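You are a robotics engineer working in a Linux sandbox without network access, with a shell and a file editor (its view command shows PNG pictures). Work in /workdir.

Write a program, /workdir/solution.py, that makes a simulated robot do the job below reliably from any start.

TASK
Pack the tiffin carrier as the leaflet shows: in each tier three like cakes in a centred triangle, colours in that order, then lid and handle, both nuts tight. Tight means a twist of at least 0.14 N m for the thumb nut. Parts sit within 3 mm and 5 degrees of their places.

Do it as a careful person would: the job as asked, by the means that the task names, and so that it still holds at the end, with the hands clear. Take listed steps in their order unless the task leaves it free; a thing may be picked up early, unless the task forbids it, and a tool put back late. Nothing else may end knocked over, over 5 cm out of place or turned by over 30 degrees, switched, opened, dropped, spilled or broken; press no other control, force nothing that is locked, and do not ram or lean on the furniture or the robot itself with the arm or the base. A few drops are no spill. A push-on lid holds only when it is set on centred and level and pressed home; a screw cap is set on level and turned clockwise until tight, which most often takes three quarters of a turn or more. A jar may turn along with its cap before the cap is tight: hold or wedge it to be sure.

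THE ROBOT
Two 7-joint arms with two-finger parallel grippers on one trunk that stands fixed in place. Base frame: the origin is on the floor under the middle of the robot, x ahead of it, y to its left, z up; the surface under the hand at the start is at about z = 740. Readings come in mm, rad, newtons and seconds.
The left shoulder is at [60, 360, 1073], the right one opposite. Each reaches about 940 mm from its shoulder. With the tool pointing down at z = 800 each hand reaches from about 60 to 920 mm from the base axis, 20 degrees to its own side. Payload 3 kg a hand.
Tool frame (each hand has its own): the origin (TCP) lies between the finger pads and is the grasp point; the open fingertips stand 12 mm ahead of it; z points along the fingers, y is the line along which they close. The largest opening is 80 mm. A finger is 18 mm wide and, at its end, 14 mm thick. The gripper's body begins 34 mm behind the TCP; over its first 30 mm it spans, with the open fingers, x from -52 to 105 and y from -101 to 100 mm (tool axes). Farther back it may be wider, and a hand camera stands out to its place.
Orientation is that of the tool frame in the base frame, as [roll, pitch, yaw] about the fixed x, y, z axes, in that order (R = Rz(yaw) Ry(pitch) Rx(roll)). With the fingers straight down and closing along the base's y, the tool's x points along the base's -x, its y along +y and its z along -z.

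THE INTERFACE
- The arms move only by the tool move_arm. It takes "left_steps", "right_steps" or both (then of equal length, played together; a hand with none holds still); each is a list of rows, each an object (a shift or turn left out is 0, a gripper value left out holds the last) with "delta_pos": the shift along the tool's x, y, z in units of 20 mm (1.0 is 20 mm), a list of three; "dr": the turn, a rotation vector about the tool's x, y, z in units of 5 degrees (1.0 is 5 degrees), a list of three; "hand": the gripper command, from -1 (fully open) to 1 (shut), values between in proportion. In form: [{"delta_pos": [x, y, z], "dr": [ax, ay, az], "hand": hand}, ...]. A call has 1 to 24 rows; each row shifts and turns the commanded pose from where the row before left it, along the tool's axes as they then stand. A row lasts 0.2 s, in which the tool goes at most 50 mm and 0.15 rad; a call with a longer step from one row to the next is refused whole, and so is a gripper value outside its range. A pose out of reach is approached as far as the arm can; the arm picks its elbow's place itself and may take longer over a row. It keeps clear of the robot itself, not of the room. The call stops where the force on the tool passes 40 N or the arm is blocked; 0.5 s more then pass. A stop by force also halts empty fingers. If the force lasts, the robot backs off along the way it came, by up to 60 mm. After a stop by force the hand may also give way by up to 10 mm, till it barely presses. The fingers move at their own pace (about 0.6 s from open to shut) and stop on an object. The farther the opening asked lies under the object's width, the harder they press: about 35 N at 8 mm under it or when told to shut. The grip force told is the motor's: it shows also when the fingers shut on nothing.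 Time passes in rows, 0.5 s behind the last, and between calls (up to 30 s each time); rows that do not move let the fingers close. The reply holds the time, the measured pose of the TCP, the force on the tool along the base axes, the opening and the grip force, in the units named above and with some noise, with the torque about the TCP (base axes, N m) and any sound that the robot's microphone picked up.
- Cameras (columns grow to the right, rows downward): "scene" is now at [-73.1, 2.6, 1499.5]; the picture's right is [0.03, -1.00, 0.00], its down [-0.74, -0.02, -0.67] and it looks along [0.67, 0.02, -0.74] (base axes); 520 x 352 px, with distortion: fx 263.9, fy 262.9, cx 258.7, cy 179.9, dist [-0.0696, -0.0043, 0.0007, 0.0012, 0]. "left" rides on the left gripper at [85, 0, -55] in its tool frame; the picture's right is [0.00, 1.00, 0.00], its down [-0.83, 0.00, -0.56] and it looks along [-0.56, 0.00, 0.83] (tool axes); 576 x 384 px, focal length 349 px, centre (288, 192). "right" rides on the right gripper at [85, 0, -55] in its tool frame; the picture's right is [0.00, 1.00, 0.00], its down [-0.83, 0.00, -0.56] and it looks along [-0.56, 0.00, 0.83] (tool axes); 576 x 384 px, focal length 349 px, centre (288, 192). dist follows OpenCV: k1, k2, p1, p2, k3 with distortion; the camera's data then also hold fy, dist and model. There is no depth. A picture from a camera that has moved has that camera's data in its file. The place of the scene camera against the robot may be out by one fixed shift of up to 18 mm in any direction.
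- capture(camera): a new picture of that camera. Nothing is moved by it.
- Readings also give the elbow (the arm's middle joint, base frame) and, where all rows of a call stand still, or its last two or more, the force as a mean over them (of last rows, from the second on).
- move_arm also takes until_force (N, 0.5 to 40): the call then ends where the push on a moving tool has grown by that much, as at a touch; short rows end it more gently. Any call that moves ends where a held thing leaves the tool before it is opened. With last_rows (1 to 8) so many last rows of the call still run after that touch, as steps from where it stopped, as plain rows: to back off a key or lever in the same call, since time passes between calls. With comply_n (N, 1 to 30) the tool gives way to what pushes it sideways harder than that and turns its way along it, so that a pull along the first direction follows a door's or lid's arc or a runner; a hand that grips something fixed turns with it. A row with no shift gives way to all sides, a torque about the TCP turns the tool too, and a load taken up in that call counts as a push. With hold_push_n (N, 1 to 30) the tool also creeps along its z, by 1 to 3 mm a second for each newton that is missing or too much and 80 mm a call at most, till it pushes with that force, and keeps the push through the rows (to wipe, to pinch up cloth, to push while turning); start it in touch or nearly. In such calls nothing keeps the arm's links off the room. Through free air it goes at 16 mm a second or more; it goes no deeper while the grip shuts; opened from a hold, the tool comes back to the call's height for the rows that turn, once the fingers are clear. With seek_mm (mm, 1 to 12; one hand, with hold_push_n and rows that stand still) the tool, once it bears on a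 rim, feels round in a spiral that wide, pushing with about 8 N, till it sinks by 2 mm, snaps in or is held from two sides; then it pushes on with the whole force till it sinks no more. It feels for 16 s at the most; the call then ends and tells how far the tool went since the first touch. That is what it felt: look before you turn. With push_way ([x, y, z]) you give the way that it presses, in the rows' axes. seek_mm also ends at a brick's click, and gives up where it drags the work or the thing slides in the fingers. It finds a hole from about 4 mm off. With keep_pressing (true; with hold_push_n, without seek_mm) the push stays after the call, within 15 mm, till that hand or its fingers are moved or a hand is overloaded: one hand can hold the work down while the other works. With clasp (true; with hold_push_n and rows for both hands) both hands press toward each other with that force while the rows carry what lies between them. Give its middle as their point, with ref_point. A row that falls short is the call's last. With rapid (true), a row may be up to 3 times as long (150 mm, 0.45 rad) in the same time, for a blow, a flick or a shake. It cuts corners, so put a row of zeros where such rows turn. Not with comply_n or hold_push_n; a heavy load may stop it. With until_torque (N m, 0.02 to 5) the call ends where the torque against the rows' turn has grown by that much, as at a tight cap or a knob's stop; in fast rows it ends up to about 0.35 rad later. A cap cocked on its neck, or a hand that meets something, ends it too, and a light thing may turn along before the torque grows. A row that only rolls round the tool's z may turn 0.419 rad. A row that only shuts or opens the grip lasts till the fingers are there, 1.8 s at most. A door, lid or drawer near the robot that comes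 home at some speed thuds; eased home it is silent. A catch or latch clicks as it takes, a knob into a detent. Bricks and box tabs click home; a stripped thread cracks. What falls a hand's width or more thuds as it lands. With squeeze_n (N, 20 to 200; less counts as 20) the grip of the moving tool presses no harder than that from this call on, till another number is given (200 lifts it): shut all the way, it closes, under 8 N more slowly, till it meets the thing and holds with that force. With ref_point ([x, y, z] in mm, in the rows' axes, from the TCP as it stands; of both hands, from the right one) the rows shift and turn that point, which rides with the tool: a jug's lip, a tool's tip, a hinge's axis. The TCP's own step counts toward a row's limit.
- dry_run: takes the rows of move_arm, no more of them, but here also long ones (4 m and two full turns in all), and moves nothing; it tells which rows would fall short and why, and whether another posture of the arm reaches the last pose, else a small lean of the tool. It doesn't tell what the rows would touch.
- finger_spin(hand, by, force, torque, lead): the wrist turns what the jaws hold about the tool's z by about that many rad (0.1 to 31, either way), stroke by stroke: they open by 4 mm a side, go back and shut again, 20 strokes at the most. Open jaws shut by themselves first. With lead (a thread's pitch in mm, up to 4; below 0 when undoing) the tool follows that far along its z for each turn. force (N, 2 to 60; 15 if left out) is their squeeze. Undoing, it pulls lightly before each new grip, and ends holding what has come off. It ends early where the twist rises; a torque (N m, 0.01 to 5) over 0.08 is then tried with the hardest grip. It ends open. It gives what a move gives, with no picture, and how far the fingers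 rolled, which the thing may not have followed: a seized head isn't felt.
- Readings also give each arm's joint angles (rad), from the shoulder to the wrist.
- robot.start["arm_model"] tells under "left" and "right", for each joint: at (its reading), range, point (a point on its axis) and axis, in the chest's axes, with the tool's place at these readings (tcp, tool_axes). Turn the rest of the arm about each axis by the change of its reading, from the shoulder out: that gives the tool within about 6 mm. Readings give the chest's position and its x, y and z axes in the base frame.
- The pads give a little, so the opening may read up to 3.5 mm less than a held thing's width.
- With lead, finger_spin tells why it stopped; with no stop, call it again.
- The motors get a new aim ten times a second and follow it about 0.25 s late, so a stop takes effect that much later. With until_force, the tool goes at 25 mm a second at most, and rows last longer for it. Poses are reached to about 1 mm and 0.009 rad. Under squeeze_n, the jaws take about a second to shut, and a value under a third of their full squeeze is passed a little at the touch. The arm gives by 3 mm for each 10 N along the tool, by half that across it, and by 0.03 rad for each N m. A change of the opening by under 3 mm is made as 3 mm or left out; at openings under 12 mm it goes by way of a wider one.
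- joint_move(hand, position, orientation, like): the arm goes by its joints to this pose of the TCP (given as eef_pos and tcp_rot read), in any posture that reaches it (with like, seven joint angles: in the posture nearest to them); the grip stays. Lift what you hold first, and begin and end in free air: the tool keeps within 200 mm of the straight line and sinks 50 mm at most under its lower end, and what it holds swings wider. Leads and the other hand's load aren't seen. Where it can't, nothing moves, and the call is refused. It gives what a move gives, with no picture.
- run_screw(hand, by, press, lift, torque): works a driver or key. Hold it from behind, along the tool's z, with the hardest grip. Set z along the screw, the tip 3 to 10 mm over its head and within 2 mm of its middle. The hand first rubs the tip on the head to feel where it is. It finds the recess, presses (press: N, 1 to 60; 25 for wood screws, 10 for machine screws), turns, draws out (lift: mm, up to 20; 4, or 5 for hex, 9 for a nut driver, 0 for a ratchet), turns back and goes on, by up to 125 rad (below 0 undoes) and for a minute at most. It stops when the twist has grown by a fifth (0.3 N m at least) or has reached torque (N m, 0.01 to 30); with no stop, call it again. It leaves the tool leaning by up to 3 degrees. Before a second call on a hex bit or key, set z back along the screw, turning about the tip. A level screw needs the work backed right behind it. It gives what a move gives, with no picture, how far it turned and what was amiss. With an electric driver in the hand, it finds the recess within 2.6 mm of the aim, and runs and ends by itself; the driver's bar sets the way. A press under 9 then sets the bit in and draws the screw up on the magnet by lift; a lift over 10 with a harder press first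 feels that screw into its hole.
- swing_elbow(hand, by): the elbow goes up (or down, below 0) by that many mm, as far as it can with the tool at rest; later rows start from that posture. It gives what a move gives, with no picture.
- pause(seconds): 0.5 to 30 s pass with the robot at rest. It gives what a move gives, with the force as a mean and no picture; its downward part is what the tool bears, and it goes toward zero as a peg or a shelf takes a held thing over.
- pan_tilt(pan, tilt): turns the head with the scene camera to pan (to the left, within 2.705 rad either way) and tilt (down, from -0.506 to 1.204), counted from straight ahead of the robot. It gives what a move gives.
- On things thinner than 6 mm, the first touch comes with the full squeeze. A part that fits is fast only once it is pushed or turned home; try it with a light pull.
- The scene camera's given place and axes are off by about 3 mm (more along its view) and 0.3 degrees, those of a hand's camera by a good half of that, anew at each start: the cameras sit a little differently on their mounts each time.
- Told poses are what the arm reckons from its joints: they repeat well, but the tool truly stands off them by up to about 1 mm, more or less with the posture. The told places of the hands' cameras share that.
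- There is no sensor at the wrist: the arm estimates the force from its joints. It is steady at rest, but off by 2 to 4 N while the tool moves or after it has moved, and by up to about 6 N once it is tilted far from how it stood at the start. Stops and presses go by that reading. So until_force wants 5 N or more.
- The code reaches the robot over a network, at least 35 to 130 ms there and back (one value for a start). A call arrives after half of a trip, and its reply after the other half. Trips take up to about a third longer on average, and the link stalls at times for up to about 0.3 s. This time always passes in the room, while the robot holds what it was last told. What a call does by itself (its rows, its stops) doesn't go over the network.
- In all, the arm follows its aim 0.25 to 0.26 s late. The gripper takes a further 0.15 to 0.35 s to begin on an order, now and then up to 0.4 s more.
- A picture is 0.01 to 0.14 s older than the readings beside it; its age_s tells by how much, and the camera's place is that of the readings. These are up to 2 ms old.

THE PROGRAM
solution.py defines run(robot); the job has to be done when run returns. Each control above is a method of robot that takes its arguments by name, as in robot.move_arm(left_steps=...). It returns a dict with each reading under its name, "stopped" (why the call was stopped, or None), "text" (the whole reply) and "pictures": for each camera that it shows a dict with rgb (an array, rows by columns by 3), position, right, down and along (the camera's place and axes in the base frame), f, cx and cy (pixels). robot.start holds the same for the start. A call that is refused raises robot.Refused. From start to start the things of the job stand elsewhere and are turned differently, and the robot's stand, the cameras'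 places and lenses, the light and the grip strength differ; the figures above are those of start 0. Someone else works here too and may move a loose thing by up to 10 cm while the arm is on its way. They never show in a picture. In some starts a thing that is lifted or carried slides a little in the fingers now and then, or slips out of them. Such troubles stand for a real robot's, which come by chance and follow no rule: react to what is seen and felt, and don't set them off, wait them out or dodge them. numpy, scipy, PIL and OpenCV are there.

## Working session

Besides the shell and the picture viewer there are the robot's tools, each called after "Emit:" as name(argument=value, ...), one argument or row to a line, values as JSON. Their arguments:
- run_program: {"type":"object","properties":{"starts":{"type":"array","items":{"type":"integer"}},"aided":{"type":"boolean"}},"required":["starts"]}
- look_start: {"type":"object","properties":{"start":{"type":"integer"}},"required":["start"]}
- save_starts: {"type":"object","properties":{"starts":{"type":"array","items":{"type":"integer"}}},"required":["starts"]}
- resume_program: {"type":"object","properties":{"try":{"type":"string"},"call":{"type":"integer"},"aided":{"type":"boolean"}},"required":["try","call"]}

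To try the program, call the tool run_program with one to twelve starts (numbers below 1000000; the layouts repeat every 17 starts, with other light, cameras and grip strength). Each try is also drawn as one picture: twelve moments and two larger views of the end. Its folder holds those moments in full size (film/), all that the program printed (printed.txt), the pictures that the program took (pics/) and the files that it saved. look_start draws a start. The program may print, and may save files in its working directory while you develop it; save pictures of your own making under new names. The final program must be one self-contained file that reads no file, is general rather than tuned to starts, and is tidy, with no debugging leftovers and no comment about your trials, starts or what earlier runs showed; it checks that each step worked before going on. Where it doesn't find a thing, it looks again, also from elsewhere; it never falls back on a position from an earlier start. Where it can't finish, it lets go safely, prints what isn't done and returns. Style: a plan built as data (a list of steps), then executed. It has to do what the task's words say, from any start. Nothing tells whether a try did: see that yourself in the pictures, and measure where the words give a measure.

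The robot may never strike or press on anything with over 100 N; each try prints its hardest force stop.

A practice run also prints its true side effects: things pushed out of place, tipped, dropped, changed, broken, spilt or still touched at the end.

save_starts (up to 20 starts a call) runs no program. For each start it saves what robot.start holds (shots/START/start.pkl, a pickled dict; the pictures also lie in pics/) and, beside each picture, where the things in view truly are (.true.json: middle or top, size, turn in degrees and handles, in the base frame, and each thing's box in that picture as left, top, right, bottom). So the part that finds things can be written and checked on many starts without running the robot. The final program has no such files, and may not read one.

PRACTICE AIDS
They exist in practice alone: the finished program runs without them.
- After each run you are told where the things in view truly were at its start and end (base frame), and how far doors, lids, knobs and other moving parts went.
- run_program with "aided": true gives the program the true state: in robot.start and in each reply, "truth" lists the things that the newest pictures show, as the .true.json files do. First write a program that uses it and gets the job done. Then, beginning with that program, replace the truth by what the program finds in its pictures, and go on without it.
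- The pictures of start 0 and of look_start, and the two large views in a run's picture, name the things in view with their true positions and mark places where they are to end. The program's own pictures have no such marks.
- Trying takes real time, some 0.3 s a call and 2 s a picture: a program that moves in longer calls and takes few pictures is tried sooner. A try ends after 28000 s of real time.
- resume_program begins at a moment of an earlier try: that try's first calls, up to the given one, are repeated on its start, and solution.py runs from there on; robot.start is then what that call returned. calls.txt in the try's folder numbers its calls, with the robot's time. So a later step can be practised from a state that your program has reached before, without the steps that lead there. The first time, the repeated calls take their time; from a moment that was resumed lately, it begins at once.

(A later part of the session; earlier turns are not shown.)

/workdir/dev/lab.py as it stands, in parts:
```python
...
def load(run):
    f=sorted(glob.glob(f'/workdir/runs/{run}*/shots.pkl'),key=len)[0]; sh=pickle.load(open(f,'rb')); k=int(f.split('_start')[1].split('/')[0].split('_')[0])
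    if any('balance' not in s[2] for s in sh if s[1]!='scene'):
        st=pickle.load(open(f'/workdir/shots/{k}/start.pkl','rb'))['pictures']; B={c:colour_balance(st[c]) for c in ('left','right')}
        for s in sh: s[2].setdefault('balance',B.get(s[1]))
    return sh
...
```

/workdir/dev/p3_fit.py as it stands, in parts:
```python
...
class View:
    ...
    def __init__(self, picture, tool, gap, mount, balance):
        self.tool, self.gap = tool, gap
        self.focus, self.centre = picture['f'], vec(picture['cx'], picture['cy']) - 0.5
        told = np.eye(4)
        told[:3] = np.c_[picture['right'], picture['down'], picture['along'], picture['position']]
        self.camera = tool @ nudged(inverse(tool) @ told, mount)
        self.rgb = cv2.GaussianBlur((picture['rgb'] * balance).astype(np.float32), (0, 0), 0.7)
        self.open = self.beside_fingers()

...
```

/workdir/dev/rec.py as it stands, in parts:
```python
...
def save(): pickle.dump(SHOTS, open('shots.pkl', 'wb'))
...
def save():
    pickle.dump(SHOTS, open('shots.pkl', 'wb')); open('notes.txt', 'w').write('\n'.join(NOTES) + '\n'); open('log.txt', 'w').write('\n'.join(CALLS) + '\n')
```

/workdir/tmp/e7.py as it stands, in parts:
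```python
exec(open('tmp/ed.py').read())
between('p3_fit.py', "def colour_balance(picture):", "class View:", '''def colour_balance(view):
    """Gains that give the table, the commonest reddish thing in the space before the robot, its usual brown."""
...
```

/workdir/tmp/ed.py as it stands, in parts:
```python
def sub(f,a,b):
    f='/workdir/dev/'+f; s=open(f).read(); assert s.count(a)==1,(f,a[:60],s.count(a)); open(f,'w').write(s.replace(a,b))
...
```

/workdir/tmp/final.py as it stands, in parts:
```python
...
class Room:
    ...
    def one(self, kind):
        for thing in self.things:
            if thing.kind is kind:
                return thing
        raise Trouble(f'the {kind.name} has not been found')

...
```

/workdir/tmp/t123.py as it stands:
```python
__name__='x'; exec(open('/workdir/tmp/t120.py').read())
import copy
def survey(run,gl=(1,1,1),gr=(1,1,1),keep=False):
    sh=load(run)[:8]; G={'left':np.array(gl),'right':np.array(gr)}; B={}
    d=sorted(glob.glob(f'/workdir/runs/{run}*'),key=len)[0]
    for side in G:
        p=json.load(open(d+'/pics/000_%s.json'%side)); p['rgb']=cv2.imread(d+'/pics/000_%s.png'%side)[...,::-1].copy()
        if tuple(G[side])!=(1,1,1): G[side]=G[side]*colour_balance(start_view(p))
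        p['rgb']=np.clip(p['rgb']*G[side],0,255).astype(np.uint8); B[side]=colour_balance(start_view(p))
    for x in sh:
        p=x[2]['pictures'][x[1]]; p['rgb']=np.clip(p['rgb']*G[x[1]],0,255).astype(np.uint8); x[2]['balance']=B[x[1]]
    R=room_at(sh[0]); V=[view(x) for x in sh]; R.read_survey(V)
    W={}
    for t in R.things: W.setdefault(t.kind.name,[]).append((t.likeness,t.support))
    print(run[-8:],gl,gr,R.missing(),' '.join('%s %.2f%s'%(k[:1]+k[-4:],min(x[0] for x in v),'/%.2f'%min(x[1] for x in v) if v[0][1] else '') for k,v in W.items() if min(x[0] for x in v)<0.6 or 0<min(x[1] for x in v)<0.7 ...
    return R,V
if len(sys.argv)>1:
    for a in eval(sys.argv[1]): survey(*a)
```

```bash
cd /workdir && cat dev/p7_pack.py dev/p8_plan.py; cat tmp/t120.py tmp/t122.py; cat dev/lab.py tmp/ed.py tmp/v.py
```

```text
# ---------------------------------------------------------------- packing

# How far a thing may be off in a fit: a part of the carrier, one just set down, one in the hand.
NUDGED, JUST_SET, CAKE_SET = (1.5, 0.4, 0.1, 0.5), (3, 2, 1, 2), (3, 0.02, 0.1, 1)
IN_HAND, CAKE_IN_HAND = (2, 2, 1.5, 3), (0.2, 0.3, 0.1, 1)
THREADING_TRIES = [(0, 0, 0)] * 3 + [(1.3, 0, 0), (-1.3, 0, 0), (0, 1.3, 0), (0, -1.3, 0)]
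STROKE, TIGHT, TIGHT_ENOUGH = 114.0, 0.2, 0.16


class Packer(Site):
    """Builds the carrier up, one part at a time."""

    def __init__(self, robot):
        super().__init__(robot)
        self.retakes = Counter()

    def find_parts(self):
        for shift in ((0, 0, 0), (-40, 60, -30), (30, -70, 10)):
            self.survey(vec(*shift))
            if self.packed:
                self.find_carrier()
            if not self.missing():
                return
        raise Trouble('not found: ' + ', '.join(self.missing()))

    def gauge_cameras(self):
        for arm in self.arms:
            big = [thing for thing in self.things if thing.kind in (FRAME, *TIERS)]
            nearest = min(big, key=lambda thing: level_distance(thing.place, arm.shoulder) + 50 * self.whim())
            self.calibrate(arm, nearest)

    def ready_frame(self):
        self.make_room()
        frame = self.one(FRAME)
        for arm in self.arms:
            self.calibrate(arm, frame)
        if toward(yaw_of(frame.pose) + 90)[0] < 0:
            frame.pose = frame.pose @ pose(yaw=180)
        self.packed, self.site = [frame], Thing(CARRIER, frame.pose)

    def find_carrier(self):
        """Finds the carrier anew, and any cake that has fallen into its top tier."""
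        top = self.carrier()[-1]
        arm = self.nearest_arm(top.place)
        views = [self.look_at(arm, top.place + 30 * UP, 300, aside * arm.sign, -25) for aside in (10, -80)]
        chart = Chart(views, top.place - 200, top.place + 200)
        found = next(self.recognise(top.kind, chart, self.others(*self.packed), top.place[2]), None)
        if found:
            self.follow(top, found.pose)
        for kind in CAKES if top.kind in TIERS else ():
            for cake in self.recognise(kind, chart, self.things, top.place[2] + TIER_FLOOR):
                if kind.name in self.missing() and level_distance(cake.place, top.place) < 50:
                    self.things.append(cake)
                    self.packed.append(cake)
        self.inspect(arm)

    def recover(self):
        """Frees both hands and takes stock afresh; an empty frame may have to be drawn near again."""
        self.restlessness = 3.0
        self.withdraw()
        unfilled = len(self.packed) == 1
        if unfilled:
            self.packed = []
        self.find_parts()
        for kind, fallen_kind in FALLEN.items():
            for fallen in self.loose(fallen_kind):
                self.stand_up(fallen, kind)
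        if unfilled:
            self.ready_frame()

    def carrier(self):
        """The parts by which the carrier's place is told: the frame, the top of the stack and the handle."""
        stack = sorted((thing for thing in self.packed if thing.kind in (*TIERS, LID)), key=lambda part: part.place[2])
        return [self.one(FRAME), *stack[-1:], *self.packed_of(HANDLE)]

    def follow(self, part, where, but=()):
        """Shifts and turns the packed things over the table so that this part comes to `where`."""
        turn = wrap(yaw_of(where) - yaw_of(part.pose), 180) if part.kind.period else 0
        change = pose(place_of(where) * (1, 1, 0), turn) @ pose(-part.place * (1, 1, 0))
        for thing in self.packed:
            if thing not in but:
                thing.pose = change @ thing.pose

    def centre_frame(self, part):
        """Takes the frame, of which little shows, to stand right under a part that its rods hold."""
        frame = self.one(FRAME)
        self.follow(frame, pose(part.place, yaw_of((part if part.kind.period else frame).pose)), but=self.others(frame))

    def fit_carrier(self, views, fresh=()):
        """Measures the carrier anew, together with fresh parts that have just been set on it."""
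        parts = [part for part in self.carrier() if part not in fresh]
        frame, top = parts[0], parts[-1]
        if level_distance(frame.place, top.place) > (4 if top.kind is LID else 2.5):
            self.centre_frame(top)
        shift = common_shift(parts, views[0], self.things, side=7)
        if norm(shift) > 1.2:
            self.follow(top, shifted(top.pose, shift))
        if self.packed_of(NUT) and len(views) > 1:
            # Tightening a nut may have turned the handle against the frame.
            fit({top: JUST_SET}, views, self.others(top), view_spread=0.2)
            self.centre_frame(top)
            search(frame, views, self.others(frame), side=1.5, yaw=1)
        for thing in fresh:
            if thing.kind in CAKES:
                self.ground(thing)
            search(thing, views[:1], self.others(thing), side=6)
        freedom = dict.fromkeys(parts, NUDGED)
        freedom.update({thing: CAKE_SET if thing.kind in CAKES else JUST_SET for thing in fresh})
        before = Thing(top.kind, top.pose)
        fit(freedom, views, self.others(*freedom), view_spread=0.2)
        self.follow(before, top.pose, but=freedom)
        LOG('carrier', self.arms[0], *freedom)  # DEV
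        if not max(parts, key=lambda part: part.seen).confirmed:
            raise Trouble('the carrier is not where it was')

    def inspect(self, arm, fresh=()):
        top = self.carrier()[-1].place * (1, 1, 0.5) + (TABLE + ROD_TOP) / 2 * UP
        self.fit_carrier([self.look_at(arm, top, 230, aside * arm.sign, -22) for aside in (10, -80)], fresh)

    def sight_load(self, arm):
        """Measures how the load sits in the fingers; returns the view and how far the load had tipped."""
        self.check_grip(arm)
        view, load = arm.look(), arm.load
        kept, slid = Thing(load.kind, load.pose), Thing(load.kind, load.pose)
        search_in_hand(slid, view, GRIPS[load.kind].play)
        for trial in (kept, slid):
            fit({trial: CAKE_IN_HAND if load.kind in CAKES else IN_HAND}, [view])
        best = slid if slid.seen > 1.15 * kept.seen else kept
        LOG('sight', arm, load, kept, slid)  # DEV
        if not best.confirmed:
            raise Trouble(f'the {load.kind.name} cannot be made out in the hand')
        tipped = math.degrees(norm(twist_between(load.pose, best.pose)[3:]))
        load.pose = best.pose
        arm.take_up(load)
        return view, tipped

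    def thread(self, arm, over_seat):
        """Gets the load's holes over the tips of the rods, taking aim anew and a little aside after each miss."""
        load = arm.load
        meeting = ROD_TOP - (EAR_UNDER if load.kind in TIERS else 0)

        def sunk(depth):
            return arm.place[2] < over_seat(meeting - depth)[2, 3]

        for misses, aside in enumerate(THREADING_TRIES):
            if misses > 1 and load.kind is NUT:
                # A rod hardly shows against the handle, so the later tries go by the hole round it.
                self.centre_frame(self.one(HANDLE))
            aside = carried(pose(yaw=heading_of(arm.pose)), aside)
            arm.settle(shifted(over_seat(meeting + 7), aside), within=0.45)
            LOG('aligned', arm, twist_between(arm.pose, over_seat(meeting + 7)) * [1, 1, 1, 57, 57, 57])  # DEV
            caught = arm.press(shifted(over_seat(meeting - 9), aside), 6 if load.kind is NUT else 8, stride=2)
            level = self.sight_load(arm)[1] < 2.5
            LOG('engaged', arm, caught, load)  # DEV
            if level and load.kind is not NUT and not caught:
                return
            if level and load.kind is NUT and caught:
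                if not sunk(3.1):
                    # A turn under a light push lets the nut find the thread, which then holds it.
                    turned = arm.pose @ pose(yaw=math.copysign(40, arm.wrist_turn(arm.pose)))
                    arm.play(arm.rows(turned, stride=16) + [{}], hold_push_n=6)
                    LOG('twisted', arm, load)  # DEV
                if sunk(2):
                    return
            arm.move(over_seat(meeting + 18), stride=8)
            self.fit_carrier([self.sight_load(arm)[0]])
        raise Trouble(f'the {load.kind.name} does not go onto the rods')

    def put(self, arm, base, seat):
        """Brings the load over its seat, aligns it by sight and lowers it there."""
        load, frame = arm.load, self.one(FRAME)

        def over_seat(height):
            goal = levelled(base.pose) @ seat
            return raised(goal, frame.place[2] + height - goal[2, 3]) @ inverse(arm.hold)

        self.travel(arm, over_seat(OVER_RODS))
        self.fit_carrier([self.sight_load(arm)[0]])
        if load.kind.period or load.kind is NUT:
            self.thread(arm, over_seat)
        else:
            arm.settle(over_seat(ROD_TOP + 4), within=0.8)
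            arm.move(over_seat(base.place[2] - frame.place[2] + TIER_RIM + 12), stride=15)
            self.fit_carrier([self.sight_load(arm)[0]])
        if load.kind is not NUT:
            self.lower(arm, levelled(base.pose) @ seat)
        LOG('seated', arm, carried(inverse(base.pose), load.place))  # DEV
        self.let_go(arm)
        load.pose = levelled(base.pose) @ pose(place_of(seat))
        self.packed.append(load)

    def bring(self, things, base, seat):
        """Takes the handiest of these things to the seat on the base; returns the arm that did it."""
        kind = things[0].kind

        def way_from(where, thing):
            goal = raised(levelled(base.pose) @ pose(seat), CAKE_DROP * (kind in CAKES))
            return self.transfer(thing, where, [goal], GRIPS[kind].fine)

        def direct_way(thing):
            return None if self.on_tray_edge(thing) else way_from(thing.pose, thing)

        thing = min(things, key=lambda thing: getattr(direct_way(thing), 'cost', np.inf))
        for _ in range(4):
            way = direct_way(thing)
            if way and (kind.period or kind is NUT):
                self.inspect(way.arm)
            way = way and self.take(thing, lambda: direct_way(thing))
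            if way:
                self.packed = [other for other in self.packed if other is not thing]
                self.lift(way.arm)
                self.put(way.arm, base, pose(seat, yaw_of(way.goal) - yaw_of(base.pose)))
                return way.arm
            if thing in self.packed:
                break
            LOG('staging', self.arms[0], thing)  # DEV
            self.clear_way(thing, {})
            if not direct_way(thing):
                self.set_aside(thing, {}, suits=lambda spot: way_from(spot, thing))
        raise Trouble(f'no arm can pack the {kind.name}')

    def fill(self, kind, base_kind, seats):
        """Brings things of a kind to their seats on the base until each seat is seen to be filled."""
        base = self.one(base_kind)

        def sits(thing, seat):
            miss = carried(inverse(levelled(base.pose)), thing.place) - seat
            tolerance = 4.5 if kind.period else min(3.0, 2.2 + 0.4 * self.retakes[thing])
            return thing.confirmed and norm(miss[:2]) < tolerance and abs(miss[2]) < 2.5 and tilt_of(thing.pose) < 3

        placed = self.packed_of(kind)
        if placed:
            self.inspect(self.nearest_arm(base.place), placed)
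        for _ in range(len(seats) + 5):
            strays = [thing for thing in placed if not any(sits(thing, seat) for seat in seats)]
            empty = [seat for seat in seats if not any(sits(thing, seat) for thing in placed)]
            LOG('fill', self.arms[0], kind.name, [np.round(carried(inverse(levelled(base.pose)), t.place), 1).tolist() for t in placed], len(strays))  # DEV
            if not empty:
                return
            if strays:
                empty.sort(key=lambda seat: norm(carried(base.pose, seat) - strays[0].place))
                self.retakes[strays[0]] += 1
            arm = self.bring(strays[:1] or self.loose(kind), base, empty[0])
            placed = self.packed_of(kind)
            self.inspect(arm, placed)
        raise Trouble(f'a {kind.name} does not stay in its place')

    def sight_nut(self, arm, nut, tool):
        """Measures a nut, and the carrier that may have turned along with it; returns its height over the handle."""
        views, handle, known = [], self.one(HANDLE), nut.place
        for turn in (STROKE, 0):
            self.travel(arm, raised(tool @ pose(yaw=turn), 45))
            views.append(arm.look())
        search(nut, views, side=7)
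        turned = Thing(HANDLE, shifted(handle.pose, nut.place - known))
        search(turned, views, [nut], yaw=30, pivot=nut.place)
        search(turned, views, [nut], side=2, yaw=1)
        fit({nut: (3, 5, 1, 1), turned: JUST_SET}, views, view_spread=0.2)
        LOG('nut', arm, nut, turned)  # DEV
        if not nut.confirmed:
            self.packed.remove(nut)
        if not (nut.confirmed and turned.confirmed):
            raise Trouble('the thumb nut is not seen on its rod')
        self.follow(handle, turned.pose, but=[nut])
        return nut.place[2] - turned.place[2] - BAR_TOP

    def screw_down(self, arm, nut, grasp, turns):
        """Turns a nut stroke by stroke until it stalls twice running; after so many turns it must be down."""
        start, turned, stalls = nut.pose, 0.0, 0
        while stalls < 2:
            if turned > turns + 2:
                raise Trouble('the thumb nut does not grow tight')
            arm.move(grasp())
            reply = arm.call('finger_spin', hand=arm.side, by=math.radians(STROKE), lead=THREAD_PITCH,
                             torque=TIGHT if turned < turns + 0.5 else TIGHT_ENOUGH)
            LOG('stroke', arm, reply['fingers rolled'], reply['stopped'])  # DEV
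            if reply['stopped'] and 'twist' not in reply['stopped']:
                raise Trouble(f'the thumb nut cannot be turned: {reply["stopped"]}')
            stalls = stalls + 1 if reply['stopped'] else 0
            turned += reply['fingers rolled'] / math.tau
            nut.pose = raised(start, -THREAD_PITCH * min(turned, turns - 1))

    def fasten(self, x):
        """Sets a nut on the rod at x and turns it tight, in strokes that keep the fingers off the handle."""
        frame = self.one(FRAME)

        def nut_on_rod():
            rod = carried(frame.pose, (x, 0, 0))
            return next((nut for nut in self.packed_of(NUT) if level_distance(nut.place, rod) < 20), None)

        def stroke_start(heading):
            return tool_pose(nut.place + NUT_GRIP * UP, heading + STROKE / 2)

        def stroke_ease(way):
            return min(way[0].ease(stroke_start(way[1] - turn)) for turn in (0, STROKE / 2, STROKE))

        if not nut_on_rod():
            self.bring(self.loose(NUT), frame, vec(x, 0, NUT_START))
        nut = nut_on_rod()
        headings = yaw_of(frame.pose), yaw_of(frame.pose) + 180
        arm, heading = max(itertools.product(self.arms, headings), key=stroke_ease)
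        grasp = functools.partial(stroke_start, heading)
        self.make_way_for(arm)
        arm.set_gap(GRIPS[NUT].opened)
        height = self.sight_nut(arm, nut, grasp())
        arm.settle(raised(grasp(), 15), within=0.8)
        if arm.press(grasp(), 8):
            raise Trouble('the fingers met something above the thumb nut')
        arm.settle(grasp())
        self.screw_down(arm, nut, grasp, height / THREAD_PITCH)
        arm.move(raised(arm.pose, 45), stride=12)
        if self.sight_nut(arm, nut, grasp()) > 2.5:
            raise Trouble('the thumb nut is not down on the handle')


# ---------------------------------------------------------------- the plan

Step = namedtuple('Step', 'name action arguments', defaults=[()])
# The seat abreast of the rods comes first: between two neighbours the hand could hardly get at it.
TRIANGLE = [26 * toward(angle) + TIER_FLOOR * UP for angle in (90, 210, 330)]
TRIES = 10

PLAN = [
    Step('find the parts', Packer.find_parts),
    Step('gauge the hand cameras', Packer.gauge_cameras),
    Step('stand the frame within reach', Packer.ready_frame),
    Step('green tier onto the rods', Packer.fill, (GREEN_TIER, FRAME, [DISH_FLOOR * UP])),
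    Step('three red cakes', Packer.fill, (ANG_KU, GREEN_TIER, TRIANGLE)),
    Step('pink tier onto the rods', Packer.fill, (PINK_TIER, FRAME, [(DISH_FLOOR + TIER_PITCH) * UP])),
    Step('three green cakes', Packer.fill, (PANDAN, PINK_TIER, TRIANGLE)),
    Step('cream tier onto the rods', Packer.fill, (CREAM_TIER, FRAME, [(DISH_FLOOR + 2 * TIER_PITCH) * UP])),
    Step('three yellow cakes', Packer.fill, (APAM, CREAM_TIER, TRIANGLE)),
    Step('lid', Packer.fill, (LID, CREAM_TIER, [TIER_PITCH * UP])),
    Step('handle', Packer.fill, (HANDLE, FRAME, [HANDLE_SEAT * UP])),
    Step('first thumb nut', Packer.fasten, (HOLES[0],)),
    Step('second thumb nut', Packer.fasten, (HOLES[1],)),
]
LAST_STEP = Step('hands clear', Packer.withdraw)


def carry_out(packer, step):
    """Does a step, taking stock afresh after each setback; returns whether it got done."""
    TAG[0] = step.name  # DEV
    for setbacks in range(TRIES):
        try:
            if setbacks:
                packer.recover()
            step.action(packer, *step.arguments)
            return True
        except Trouble as trouble:
            print(f'{step.name}: {trouble}')
            note('TROUBLE', packer.arms[0].readings['time'], trouble)  # DEV
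    return False


def run(robot):
    packer = Packer(robot)
    ROOM.append(packer)  # DEV
    undone = list(itertools.dropwhile(functools.partial(carry_out, packer), PLAN))
    if not carry_out(packer, LAST_STEP):
        undone.append(LAST_STEP)
    print('Not done: ' + ', '.join(step.name for step in undone) if undone else 'The carrier is packed.')
exec(open('/workdir/dev/lab.py').read())
s=open('/workdir/tmp/t119.py').read(); exec(s[s.index('import json'):s.index('if __name__')])
def start_view(p):
    told=np.eye(4); told[:3]=np.c_[p['right'],p['down'],p['along'],p['position']]
    return View(p,told@inverse(NOM),80,np.zeros(6),1.0)
if __name__=='__main__':
    d=np.array([np.log(colour_balance(start_view(p))/new_balance(p)[0]) for k,side,p in pics()]); print(d.min(0),d.max(0),d.mean(0))
    P={side:p for k,side,p in pics() if k==139}; sh=load('071_start139')[:8]
    for x in sh: x[2]['balance']=colour_balance(start_view(P[x[1]]))
    R=room_at(sh[0]); R.read_survey([view(x) for x in sh]); print(R.missing(),[(t.kind.name,round(t.support,2)) for t in R.things])
__name__='x'; exec(open('/workdir/tmp/t120.py').read())
R=[]; I={}
for k,side,p in pics():
    v=start_view(p); b=colour_balance(v); g=p['rgb'].astype(np.float32).mean(2); bal=v.rgb*b
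    hp=g-cv2.GaussianBlur(g,(0,0),1.0); table=norm(np.log((cv2.blur(bal,(7,7))+1)/TABLE_COLOUR))<0.15
    noise=np.median(np.abs(hp[table]))*1.48*b[1]
    m=v.open==0; m[:6]=m[-6:]=m[:,:6]=m[:,-6:]=False; m=cv2.dilate(np.uint8(m),np.ones((9,9)))>0
    grad=lambda s:np.percentile(norm(np.dstack(np.gradient(cv2.GaussianBlur(g,(0,0),s))))[m],98)
    sharp=grad(0.6)/grad(2.5)
    fing=bal[cv2.erode(np.uint8(v.open==0),np.ones((15,15)))>0]; white=np.median(fing[fing[:,1]>np.percentile(fing[:,1],85)],0); dark=np.percentile(fing[:,1],20)
    R.append((k,side=='left',*np.log(b[::2]/b[1]),b[1],noise,sharp,*np.log(white[::2]/white[1]),white[1],dark,(p['rgb'].max(2)>250).mean())); I[k,side=='left']=np.clip(p['rgb']*b,0,255).astype(np.uint8)
R=np.array(R); names='castR castB gain noise sharp whiteR whiteB white dark clip'.split(); pickle.dump((R,names),open('/workdir/tmp/cams.pkl','wb'))
for j,n in enumerate(names):
    c=R[:,j+2]; o=np.argsort(c); f=lambda o:' '.join('%d%s:%.2f'%(R[i,0],'rl'[int(R[i,1])],c[i]) for i in o)
    print('%-7s med %.2f sd %.2f | lo %s | hi %s'%(n,np.median(c),c.std(),f(o[:4]),f(o[::-1][:4])))
import sys,pickle,glob,os
sys.path.insert(0,'/workdir/dev')
for f in sorted(glob.glob('/workdir/dev/p[0-9]_*.py')): exec(compile(open(f).read(),f,'exec'))
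np.set_printoptions(suppress=True,precision=2,linewidth=170)
def load(run):
    f=sorted(glob.glob(f'/workdir/runs/{run}*/shots.pkl'),key=len)[0]; sh=pickle.load(open(f,'rb')); k=int(f.split('_start')[1].split('/')[0].split('_')[0])
    if any('balance' not in s[2] for s in sh if s[1]!='scene'):
        st=pickle.load(open(f'/workdir/shots/{k}/start.pkl','rb'))['pictures']; B={c:colour_balance(st[c]) for c in ('left','right')}
        for s in sh: s[2].setdefault('balance',B.get(s[1]))
    return sh
NOM=np.eye(4); _a=math.atan2(85,125); NOM[:3]=np.c_[[0,1,0],[-math.cos(_a),0,-math.sin(_a)],[-math.sin(_a),0,math.cos(_a)],[85,0,-55]]
def view(s,mount=None):
    tag,c,r=s; mount=r.get('mount',np.zeros(6)) if mount is None else mount; p=r['pictures'][c]
    told=np.eye(4); told[:3]=np.c_[p['right'],p['down'],p['along'],p['position']]
    gap=r['state'][c+'_finger_gap'] if 'state' in r else 80
    return View(p,told@inverse(NOM),gap,mount,r['balance'])
def draw(v,bodies,screens=(),zoom=2,fitted=True,crop=None):
    im=np.clip(v.rgb[...,::-1],0,255).astype(np.uint8); im=cv2.resize(im,None,fx=zoom,fy=zoom,interpolation=cv2.INTER_CUBIC)
    cam=v.camera
    if fitted and hasattr(v,'fitted'): v.camera=v.fitted
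    sol=list(bodies)+list(screens); allp=[]
    for b in bodies:
        P,T,W=v.edges_of(b,sol)
        if not len(P): continue
        X=carried(b.pose,P); t,n,tr=v.find_edges(X,T@b.pose[:3,:3].T,W,1.5); uv=v.project(X); allp.append(uv)
        ok=(np.abs(((t-uv)*n).sum(1))<1)&(tr>.3)
        for u,o in zip(uv,ok): cv2.circle(im,tuple(((u+.5)*zoom*16-8).astype(int)),10,(255,0,0) if o else (0,0,255),-1,cv2.LINE_AA,4)
    v.camera=cam
    if crop and allp:
        a=np.vstack(allp); c=(a.min(0)+a.max(0))/2*zoom; h=(a.max(0)-a.min(0)).max()/2*zoom+12*zoom
        M=np.array([[1,0,h-c[0]],[0,1,h-c[1]]])*(crop/2/h); im=cv2.warpAffine(im,M,(crop,crop),flags=cv2.INTER_LINEAR)
    return np.ascontiguousarray(im[::-1,::-1])
def tile(ims,cols,out='/workdir/tmp/s.png'):
    ims=list(ims)
    while len(ims)%cols: ims.append(ims[0]*0)
    cv2.imwrite(out,np.vstack([np.hstack(ims[i:i+cols]) for i in range(0,len(ims),cols)]))
def desc(b): return '%s yaw %.2f tilt %.2f sup %.2f n %d'%(place_of(b.pose),yaw_of(b.pose),tilt_of(b.pose),b.support,b.seen)
def groups(items):
    """items: (body, views). Per edge group: least-squares outward and upward offset in mm."""
    G={}
    for b,views in items:
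        for v in views:
            cam=v.camera; v.camera=v.fitted
            for k,e in enumerate(b.kind.edges(carried(inverse(b.pose),v.eye))):
                if not len(e.points): continue
                X=carried(b.pose,e.points); s=v.shows(X,[b])
                if s.sum()<2: continue
                X=X[s]; T=e.tangents[s]@b.pose[:3,:3].T; t,n,tr=v.find_edges(X,T,np.tile(e.tint,(len(X),1)),2.5); uv=v.project(X)
                out=np.cross(T,UP); vert=norm(out)<.3
                out[vert]=np.cross(T,v.eye-X)[vert]; out=unit(out)
                G.setdefault(k,[]).append(np.c_[((v.project(X+out)-uv)*n).sum(1),((v.project(X+UP)-uv)*n).sum(1),((t-uv)*n).sum(1),tr])
            v.camera=cam
    for k,g in G.items():
        g=np.vstack(g); x=np.zeros(2)
        for c in (2,1,.7,.5,.5,.5):
            w=g[:,3]/(1+((g[:,2]-g[:,:2]@x)/c)**2)**2
            x=np.linalg.solve(g[:,:2].T@(g[:,:2]*w[:,None])+np.eye(2)*.05,g[:,:2].T@(w*g[:,2]))
        r=g[:,2]-g[:,:2]@x; ok=(np.abs(r)<1)&(g[:,3]>.3)
        print(' group',k,'n',len(g),'out %.2f up %.2f'%tuple(x),'inl %.2f rms %.2f'%(ok.mean(),np.sqrt((r[ok]**2).mean()) if ok.any() else 0))
def survey_shots(k): return load(f'{"009" if k<9 else "010"}_start{k}')
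def true_things(shots):
    out=[]
    for s in shots:
        for t in s[2].get('truth',[]):
            if not any(u['name']==t['name'] and norm(np.subtract(u['centre'],t['centre']))<12 for u in out): out.append(t)
    return out
KEY={'frame':'frame','green tier':'tier','pink tier':'tier','cream tier':'tier','lid':'lid','handle':'handle','thumb nut':'nut','red cake':'ang','green cake':'pandan','yellow cake':'apam'}
def match(thing,T):
    c=[t for t in T if KEY.get(thing.kind.name,'#') in t['name']]
    if not c: return None
    t=min(c,key=lambda t:norm(vec(*t['centre'][:2])-thing.place[:2]))
    return np.r_[thing.place[:2]-t['centre'][:2],thing.place[2]-(t['centre'][2]-t['size'][2]/2),wrap(yaw_of(thing.pose)-t['yaw'],180) if thing.kind.period else 0]
KINDS={k.name:k for k in STOCK}
class FakeRobot:
    def __init__(s,state):
        s.start={'chest position':[0,0,1073],'pictures':{c:{'rgb':np.zeros((8,8,3),np.uint8),'f':349,'cx':288,'cy':192,'right':[0,1,0],'down':[1,0,0],'along':[0,0,-1],'position':[500,0,1000]} for c in ('left','right')},**state}
def room_at(shot,cls=None):
    r=shot[2]; H=(cls or Packer)(FakeRobot(r['state']))
    for n,p,packed,held in r['things']:
        t=Thing(KINDS[n],p); H.things.append(t)
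        if packed: H.packed.append(t)
        if held: H.held=t
    H.table_top=np.float32([[390,-620],[1090,-620],[1090,680],[390,680]]).reshape(-1,1,2)
    return H
def LOG(*a): pass
def sub(f,a,b):
    f='/workdir/dev/'+f; s=open(f).read(); assert s.count(a)==1,(f,a[:60],s.count(a)); open(f,'w').write(s.replace(a,b))
def between(f,a,z,b):
    f='/workdir/dev/'+f; s=open(f).read(); assert s.count(a)==1,(f,a[:60],s.count(a)); i=s.index(a); j=s.index(z,i+1) if z else len(s); open(f,'w').write(s[:i]+b+s[j:])
exec(open('/workdir/dev/lab.py').read())
sh=load(sys.argv[1]); ims=[]
for i in eval(sys.argv[2]):
    H=room_at(sh[i]); v=view(sh[i]); things=[t for t in H.things if t.kind.edges] if len(sys.argv)>5 else []
    im=draw(v,things,zoom=float(sys.argv[4])); cv2.putText(im,str(i),(5,25),0,.8,(0,255,255),2); ims.append(im)
tile(ims,int(sys.argv[3]))
```

```bash
cd /workdir && cat tmp/t119.py | head -30; python3 tmp/v.py 071_start139 "[0,1,2,3,4,5]" 3 1
```

```text
exec(open('/workdir/dev/lab.py').read())
import json
def new_balance(picture):
    pixels = cv2.blur(picture['rgb'], (4, 4)) + 1.0
    grid = np.array([(x, y, TABLE) for x in range(500, 850, 5) for y in range(-520, 560, 5)]) - picture['position']
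    local = grid @ np.c_[picture['right'], picture['down'], picture['along']]
    columns, rows = (local[:, :2] / local[:, 2:] * picture['f'] + (picture['cx'], picture['cy'])).astype(int).T
    inside = (0 <= rows) & (rows < pixels.shape[0]) & (0 <= columns) & (columns < pixels.shape[1])
    tones = np.log(pixels[rows[inside], columns[inside]])
    tones = tones[tones[:, 0] > tones[:, 1]]
    features = np.c_[tones[:, ::2] - tones[:, 1:2], tones[:, 1] / 3]
    tree = cKDTree(features)
    usual = features[tree.query_ball_point(features, 0.1, return_length=True).argmax()]
    near = norm(features - usual) < 0.15
    return TABLE_COLOUR / np.exp(np.median(tones[near], 0)), near.sum(), inside.sum()
def pics():
    seen=set()
    for f in sorted(glob.glob('/workdir/runs/*/pics/000_left.json')+glob.glob('/workdir/shots/*/pics/000_left.json')):
        k=int(f.split('/')[-3].split('start')[-1].split('_')[0])
        if k in seen: continue
        seen.add(k)
        for side in ('left','right'):
            g=f.replace('left',side); p=json.load(open(g)); p['rgb']=cv2.imread(g.replace('.json','.png'))[...,::-1].copy(); yield k,side,p
if __name__=='__main__':
    R=[]
    for k,side,p in pics():
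        a=colour_balance(p); b,n,m=new_balance(p); R.append((k,side=='left',*np.log(b[::2]/b[1]),b[1],*np.log(a/b),n,n/m))
    R=np.array(R); print(len(R)); print('min',R[:,2:].min(0)); print('max',R[:,2:].max(0)); print('sd',R[:,2:].std(0)); print('mean',R[:,2:].mean(0))
    print(R[np.argsort(-np.abs(R[:,5:8]).max(1))[:8]])
```

View /workdir/tmp/s.png

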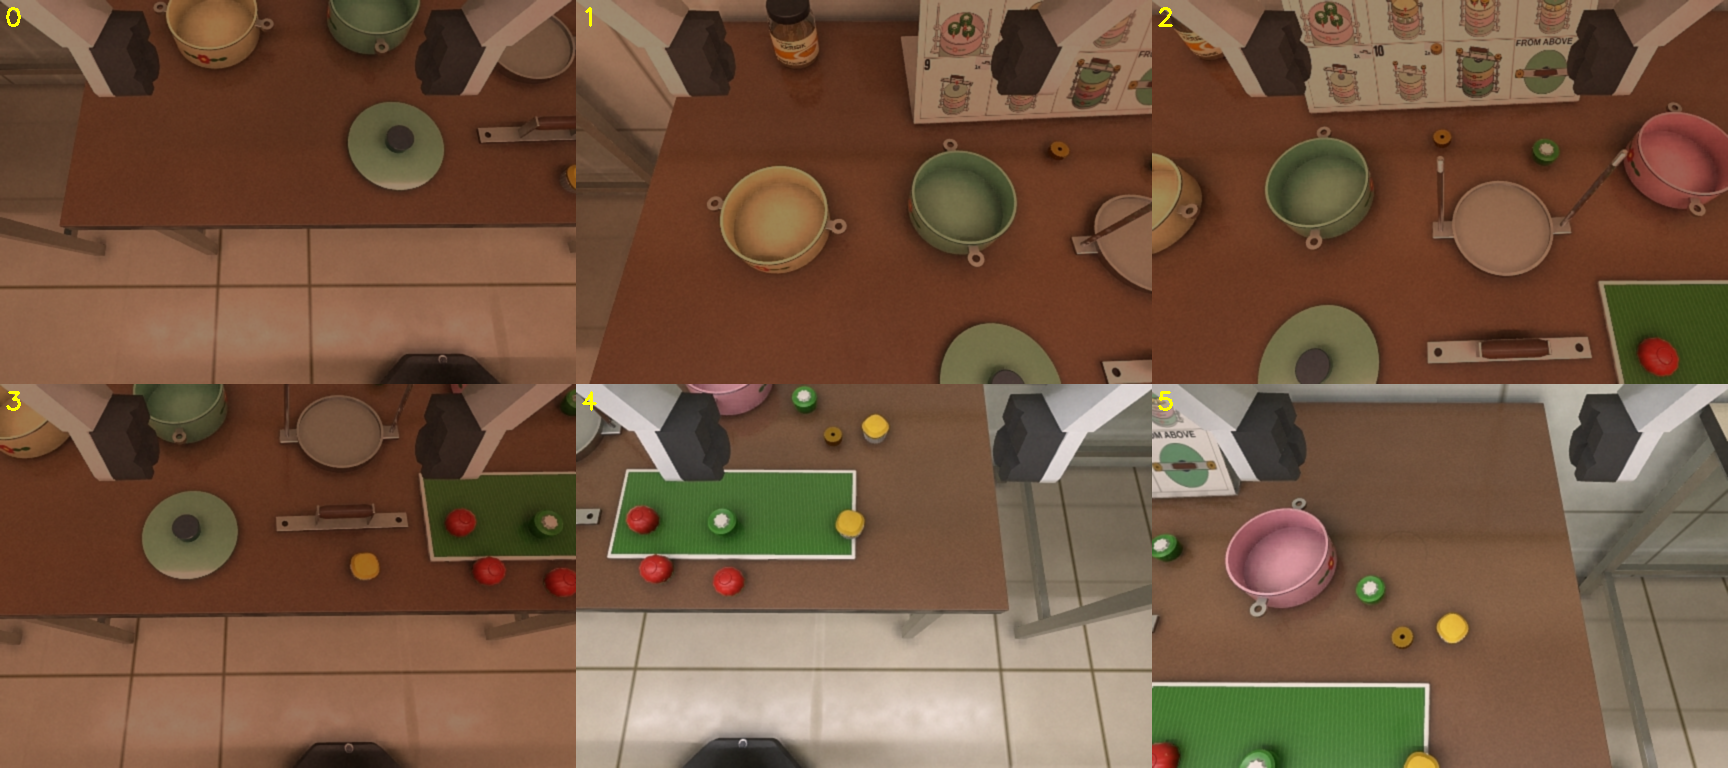

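```bash
cd /workdir && cat dev/short.py dev/full.py dev/build.sh; python3 - <<'E'
import pickle,numpy as np
np.set_printoptions(suppress=True,precision=2,linewidth=170)
R,n=pickle.load(open('/workdir/tmp/cams.pkl','rb')); print(n)
# per-channel gain (lowest -> most clipping)
g=np.c_[R[:,4]*np.exp(R[:,2]),R[:,4],R[:,4]*np.exp(R[:,3])]
for c in range(3):
    o=np.argsort(g[:,c])[:8]; print('RGB'[c],[(int(R[i,0]),'rl'[int(R[i,1])],g[i].round(2).tolist()) for i in o])
print(np.percentile(g.min(1),[0,1,2,5,10,25,50]))
E
```

```text
PLAN = PLAN[:3]
_run = run
def run(robot):
    try: _run(robot)
    finally: save()
_run = run
def run(robot):
    try: _run(robot)
    finally: save()
#!/bin/sh
cd /workdir; cat dev/p[0-9]_*.py dev/rec.py dev/$1 > solution.py; python3 -m py_compile solution.py
['castR', 'castB', 'gain', 'noise', 'sharp', 'whiteR', 'whiteB', 'white', 'dark', 'clip']
R [(265, 'l', [0.63, 0.62, 0.65]), (138, 'r', [0.74, 0.74, 0.78]), (246, 'l', [0.76, 0.72, 0.76]), (272, 'l', [0.76, 0.72, 0.73]), (284, 'l', [0.76, 0.73, 0.76]), (33, 'l', [0.76, 0.72, 0.72]), (139, 'l', [0.79, 0.93, 1.0]), (254, 'l', [0.79, 0.79, 0.83])]
G [(265, 'l', [0.63, 0.62, 0.65]), (33, 'l', [0.76, 0.72, 0.72]), (246, 'l', [0.76, 0.72, 0.76]), (272, 'l', [0.76, 0.72, 0.73]), (284, 'l', [0.76, 0.73, 0.76]), (138, 'r', [0.74, 0.74, 0.78]), (287, 'r', [0.83, 0.79, 0.82]), (227, 'r', [0.85, 0.79, 0.8])]
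B [(265, 'l', [0.63, 0.62, 0.65]), (33, 'l', [0.76, 0.72, 0.72]), (272, 'l', [0.76, 0.72, 0.73]), (134, 'l', [0.88, 0.8, 0.74]), (284, 'l', [0.76, 0.73, 0.76]), (246, 'l', [0.76, 0.72, 0.76]), (8, 'r', [0.9, 0.8, 0.77]), (138, 'r', [0.74, 0.74, 0.78])]
[0.62 0.73 0.78 0.81 0.84 0.89 0.95]
```

```bash
cd /workdir && cp -r dev bak/dev_0155 && python3 - <<'E'
exec(open('tmp/ed.py').read())
sub('p3_fit.py',"""        self.rgb = cv2.GaussianBlur((picture['rgb'] * balance).astype(np.float32), (0, 0), 0.7)
""","""        # An overexposed channel is taken to be the brightest one.
        levels = np.float32(picture['rgb'] * balance)
        levels = np.where(picture['rgb'] > 250, levels.max(2, keepdims=True), levels)
        self.rgb = cv2.GaussianBlur(levels, (0, 0), 0.7)
""")
E
cat > dev/survey.py <<'E'
PLAN = PLAN[:1]
TRIES = 1
_run = run
def run(robot):
    try: _run(robot)
    finally: save()
E
sh dev/build.sh survey.py; time python3 tmp/t123.py "[('071_start139',),('068_start125',(1.3,1.08,.95),(1.3,1.08,.95)),('068_start125',(1.65,1.6,1.5),(1.65,1.6,1.5)),('068_start125',(1.1,1.3,1.45),(1.1,1.3,1.45))]"
```

```text
start139 (1, 1, 1) (1, 1, 1) [] 
start125 (1.3, 1.08, 0.95) (1.3, 1.08, 0.95) [] gcake 0.87/0.72
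start125 (1.65, 1.6, 1.5) (1.65, 1.6, 1.5) [] ptier 0.55/0.99 ctier 0.56/1.00 gcake 0.86/0.75
start125 (1.1, 1.3, 1.45) (1.1, 1.3, 1.45) [] gcake 0.86/0.67
real	0m30.957s
user	0m31.956s
sys	0m0.871s
```

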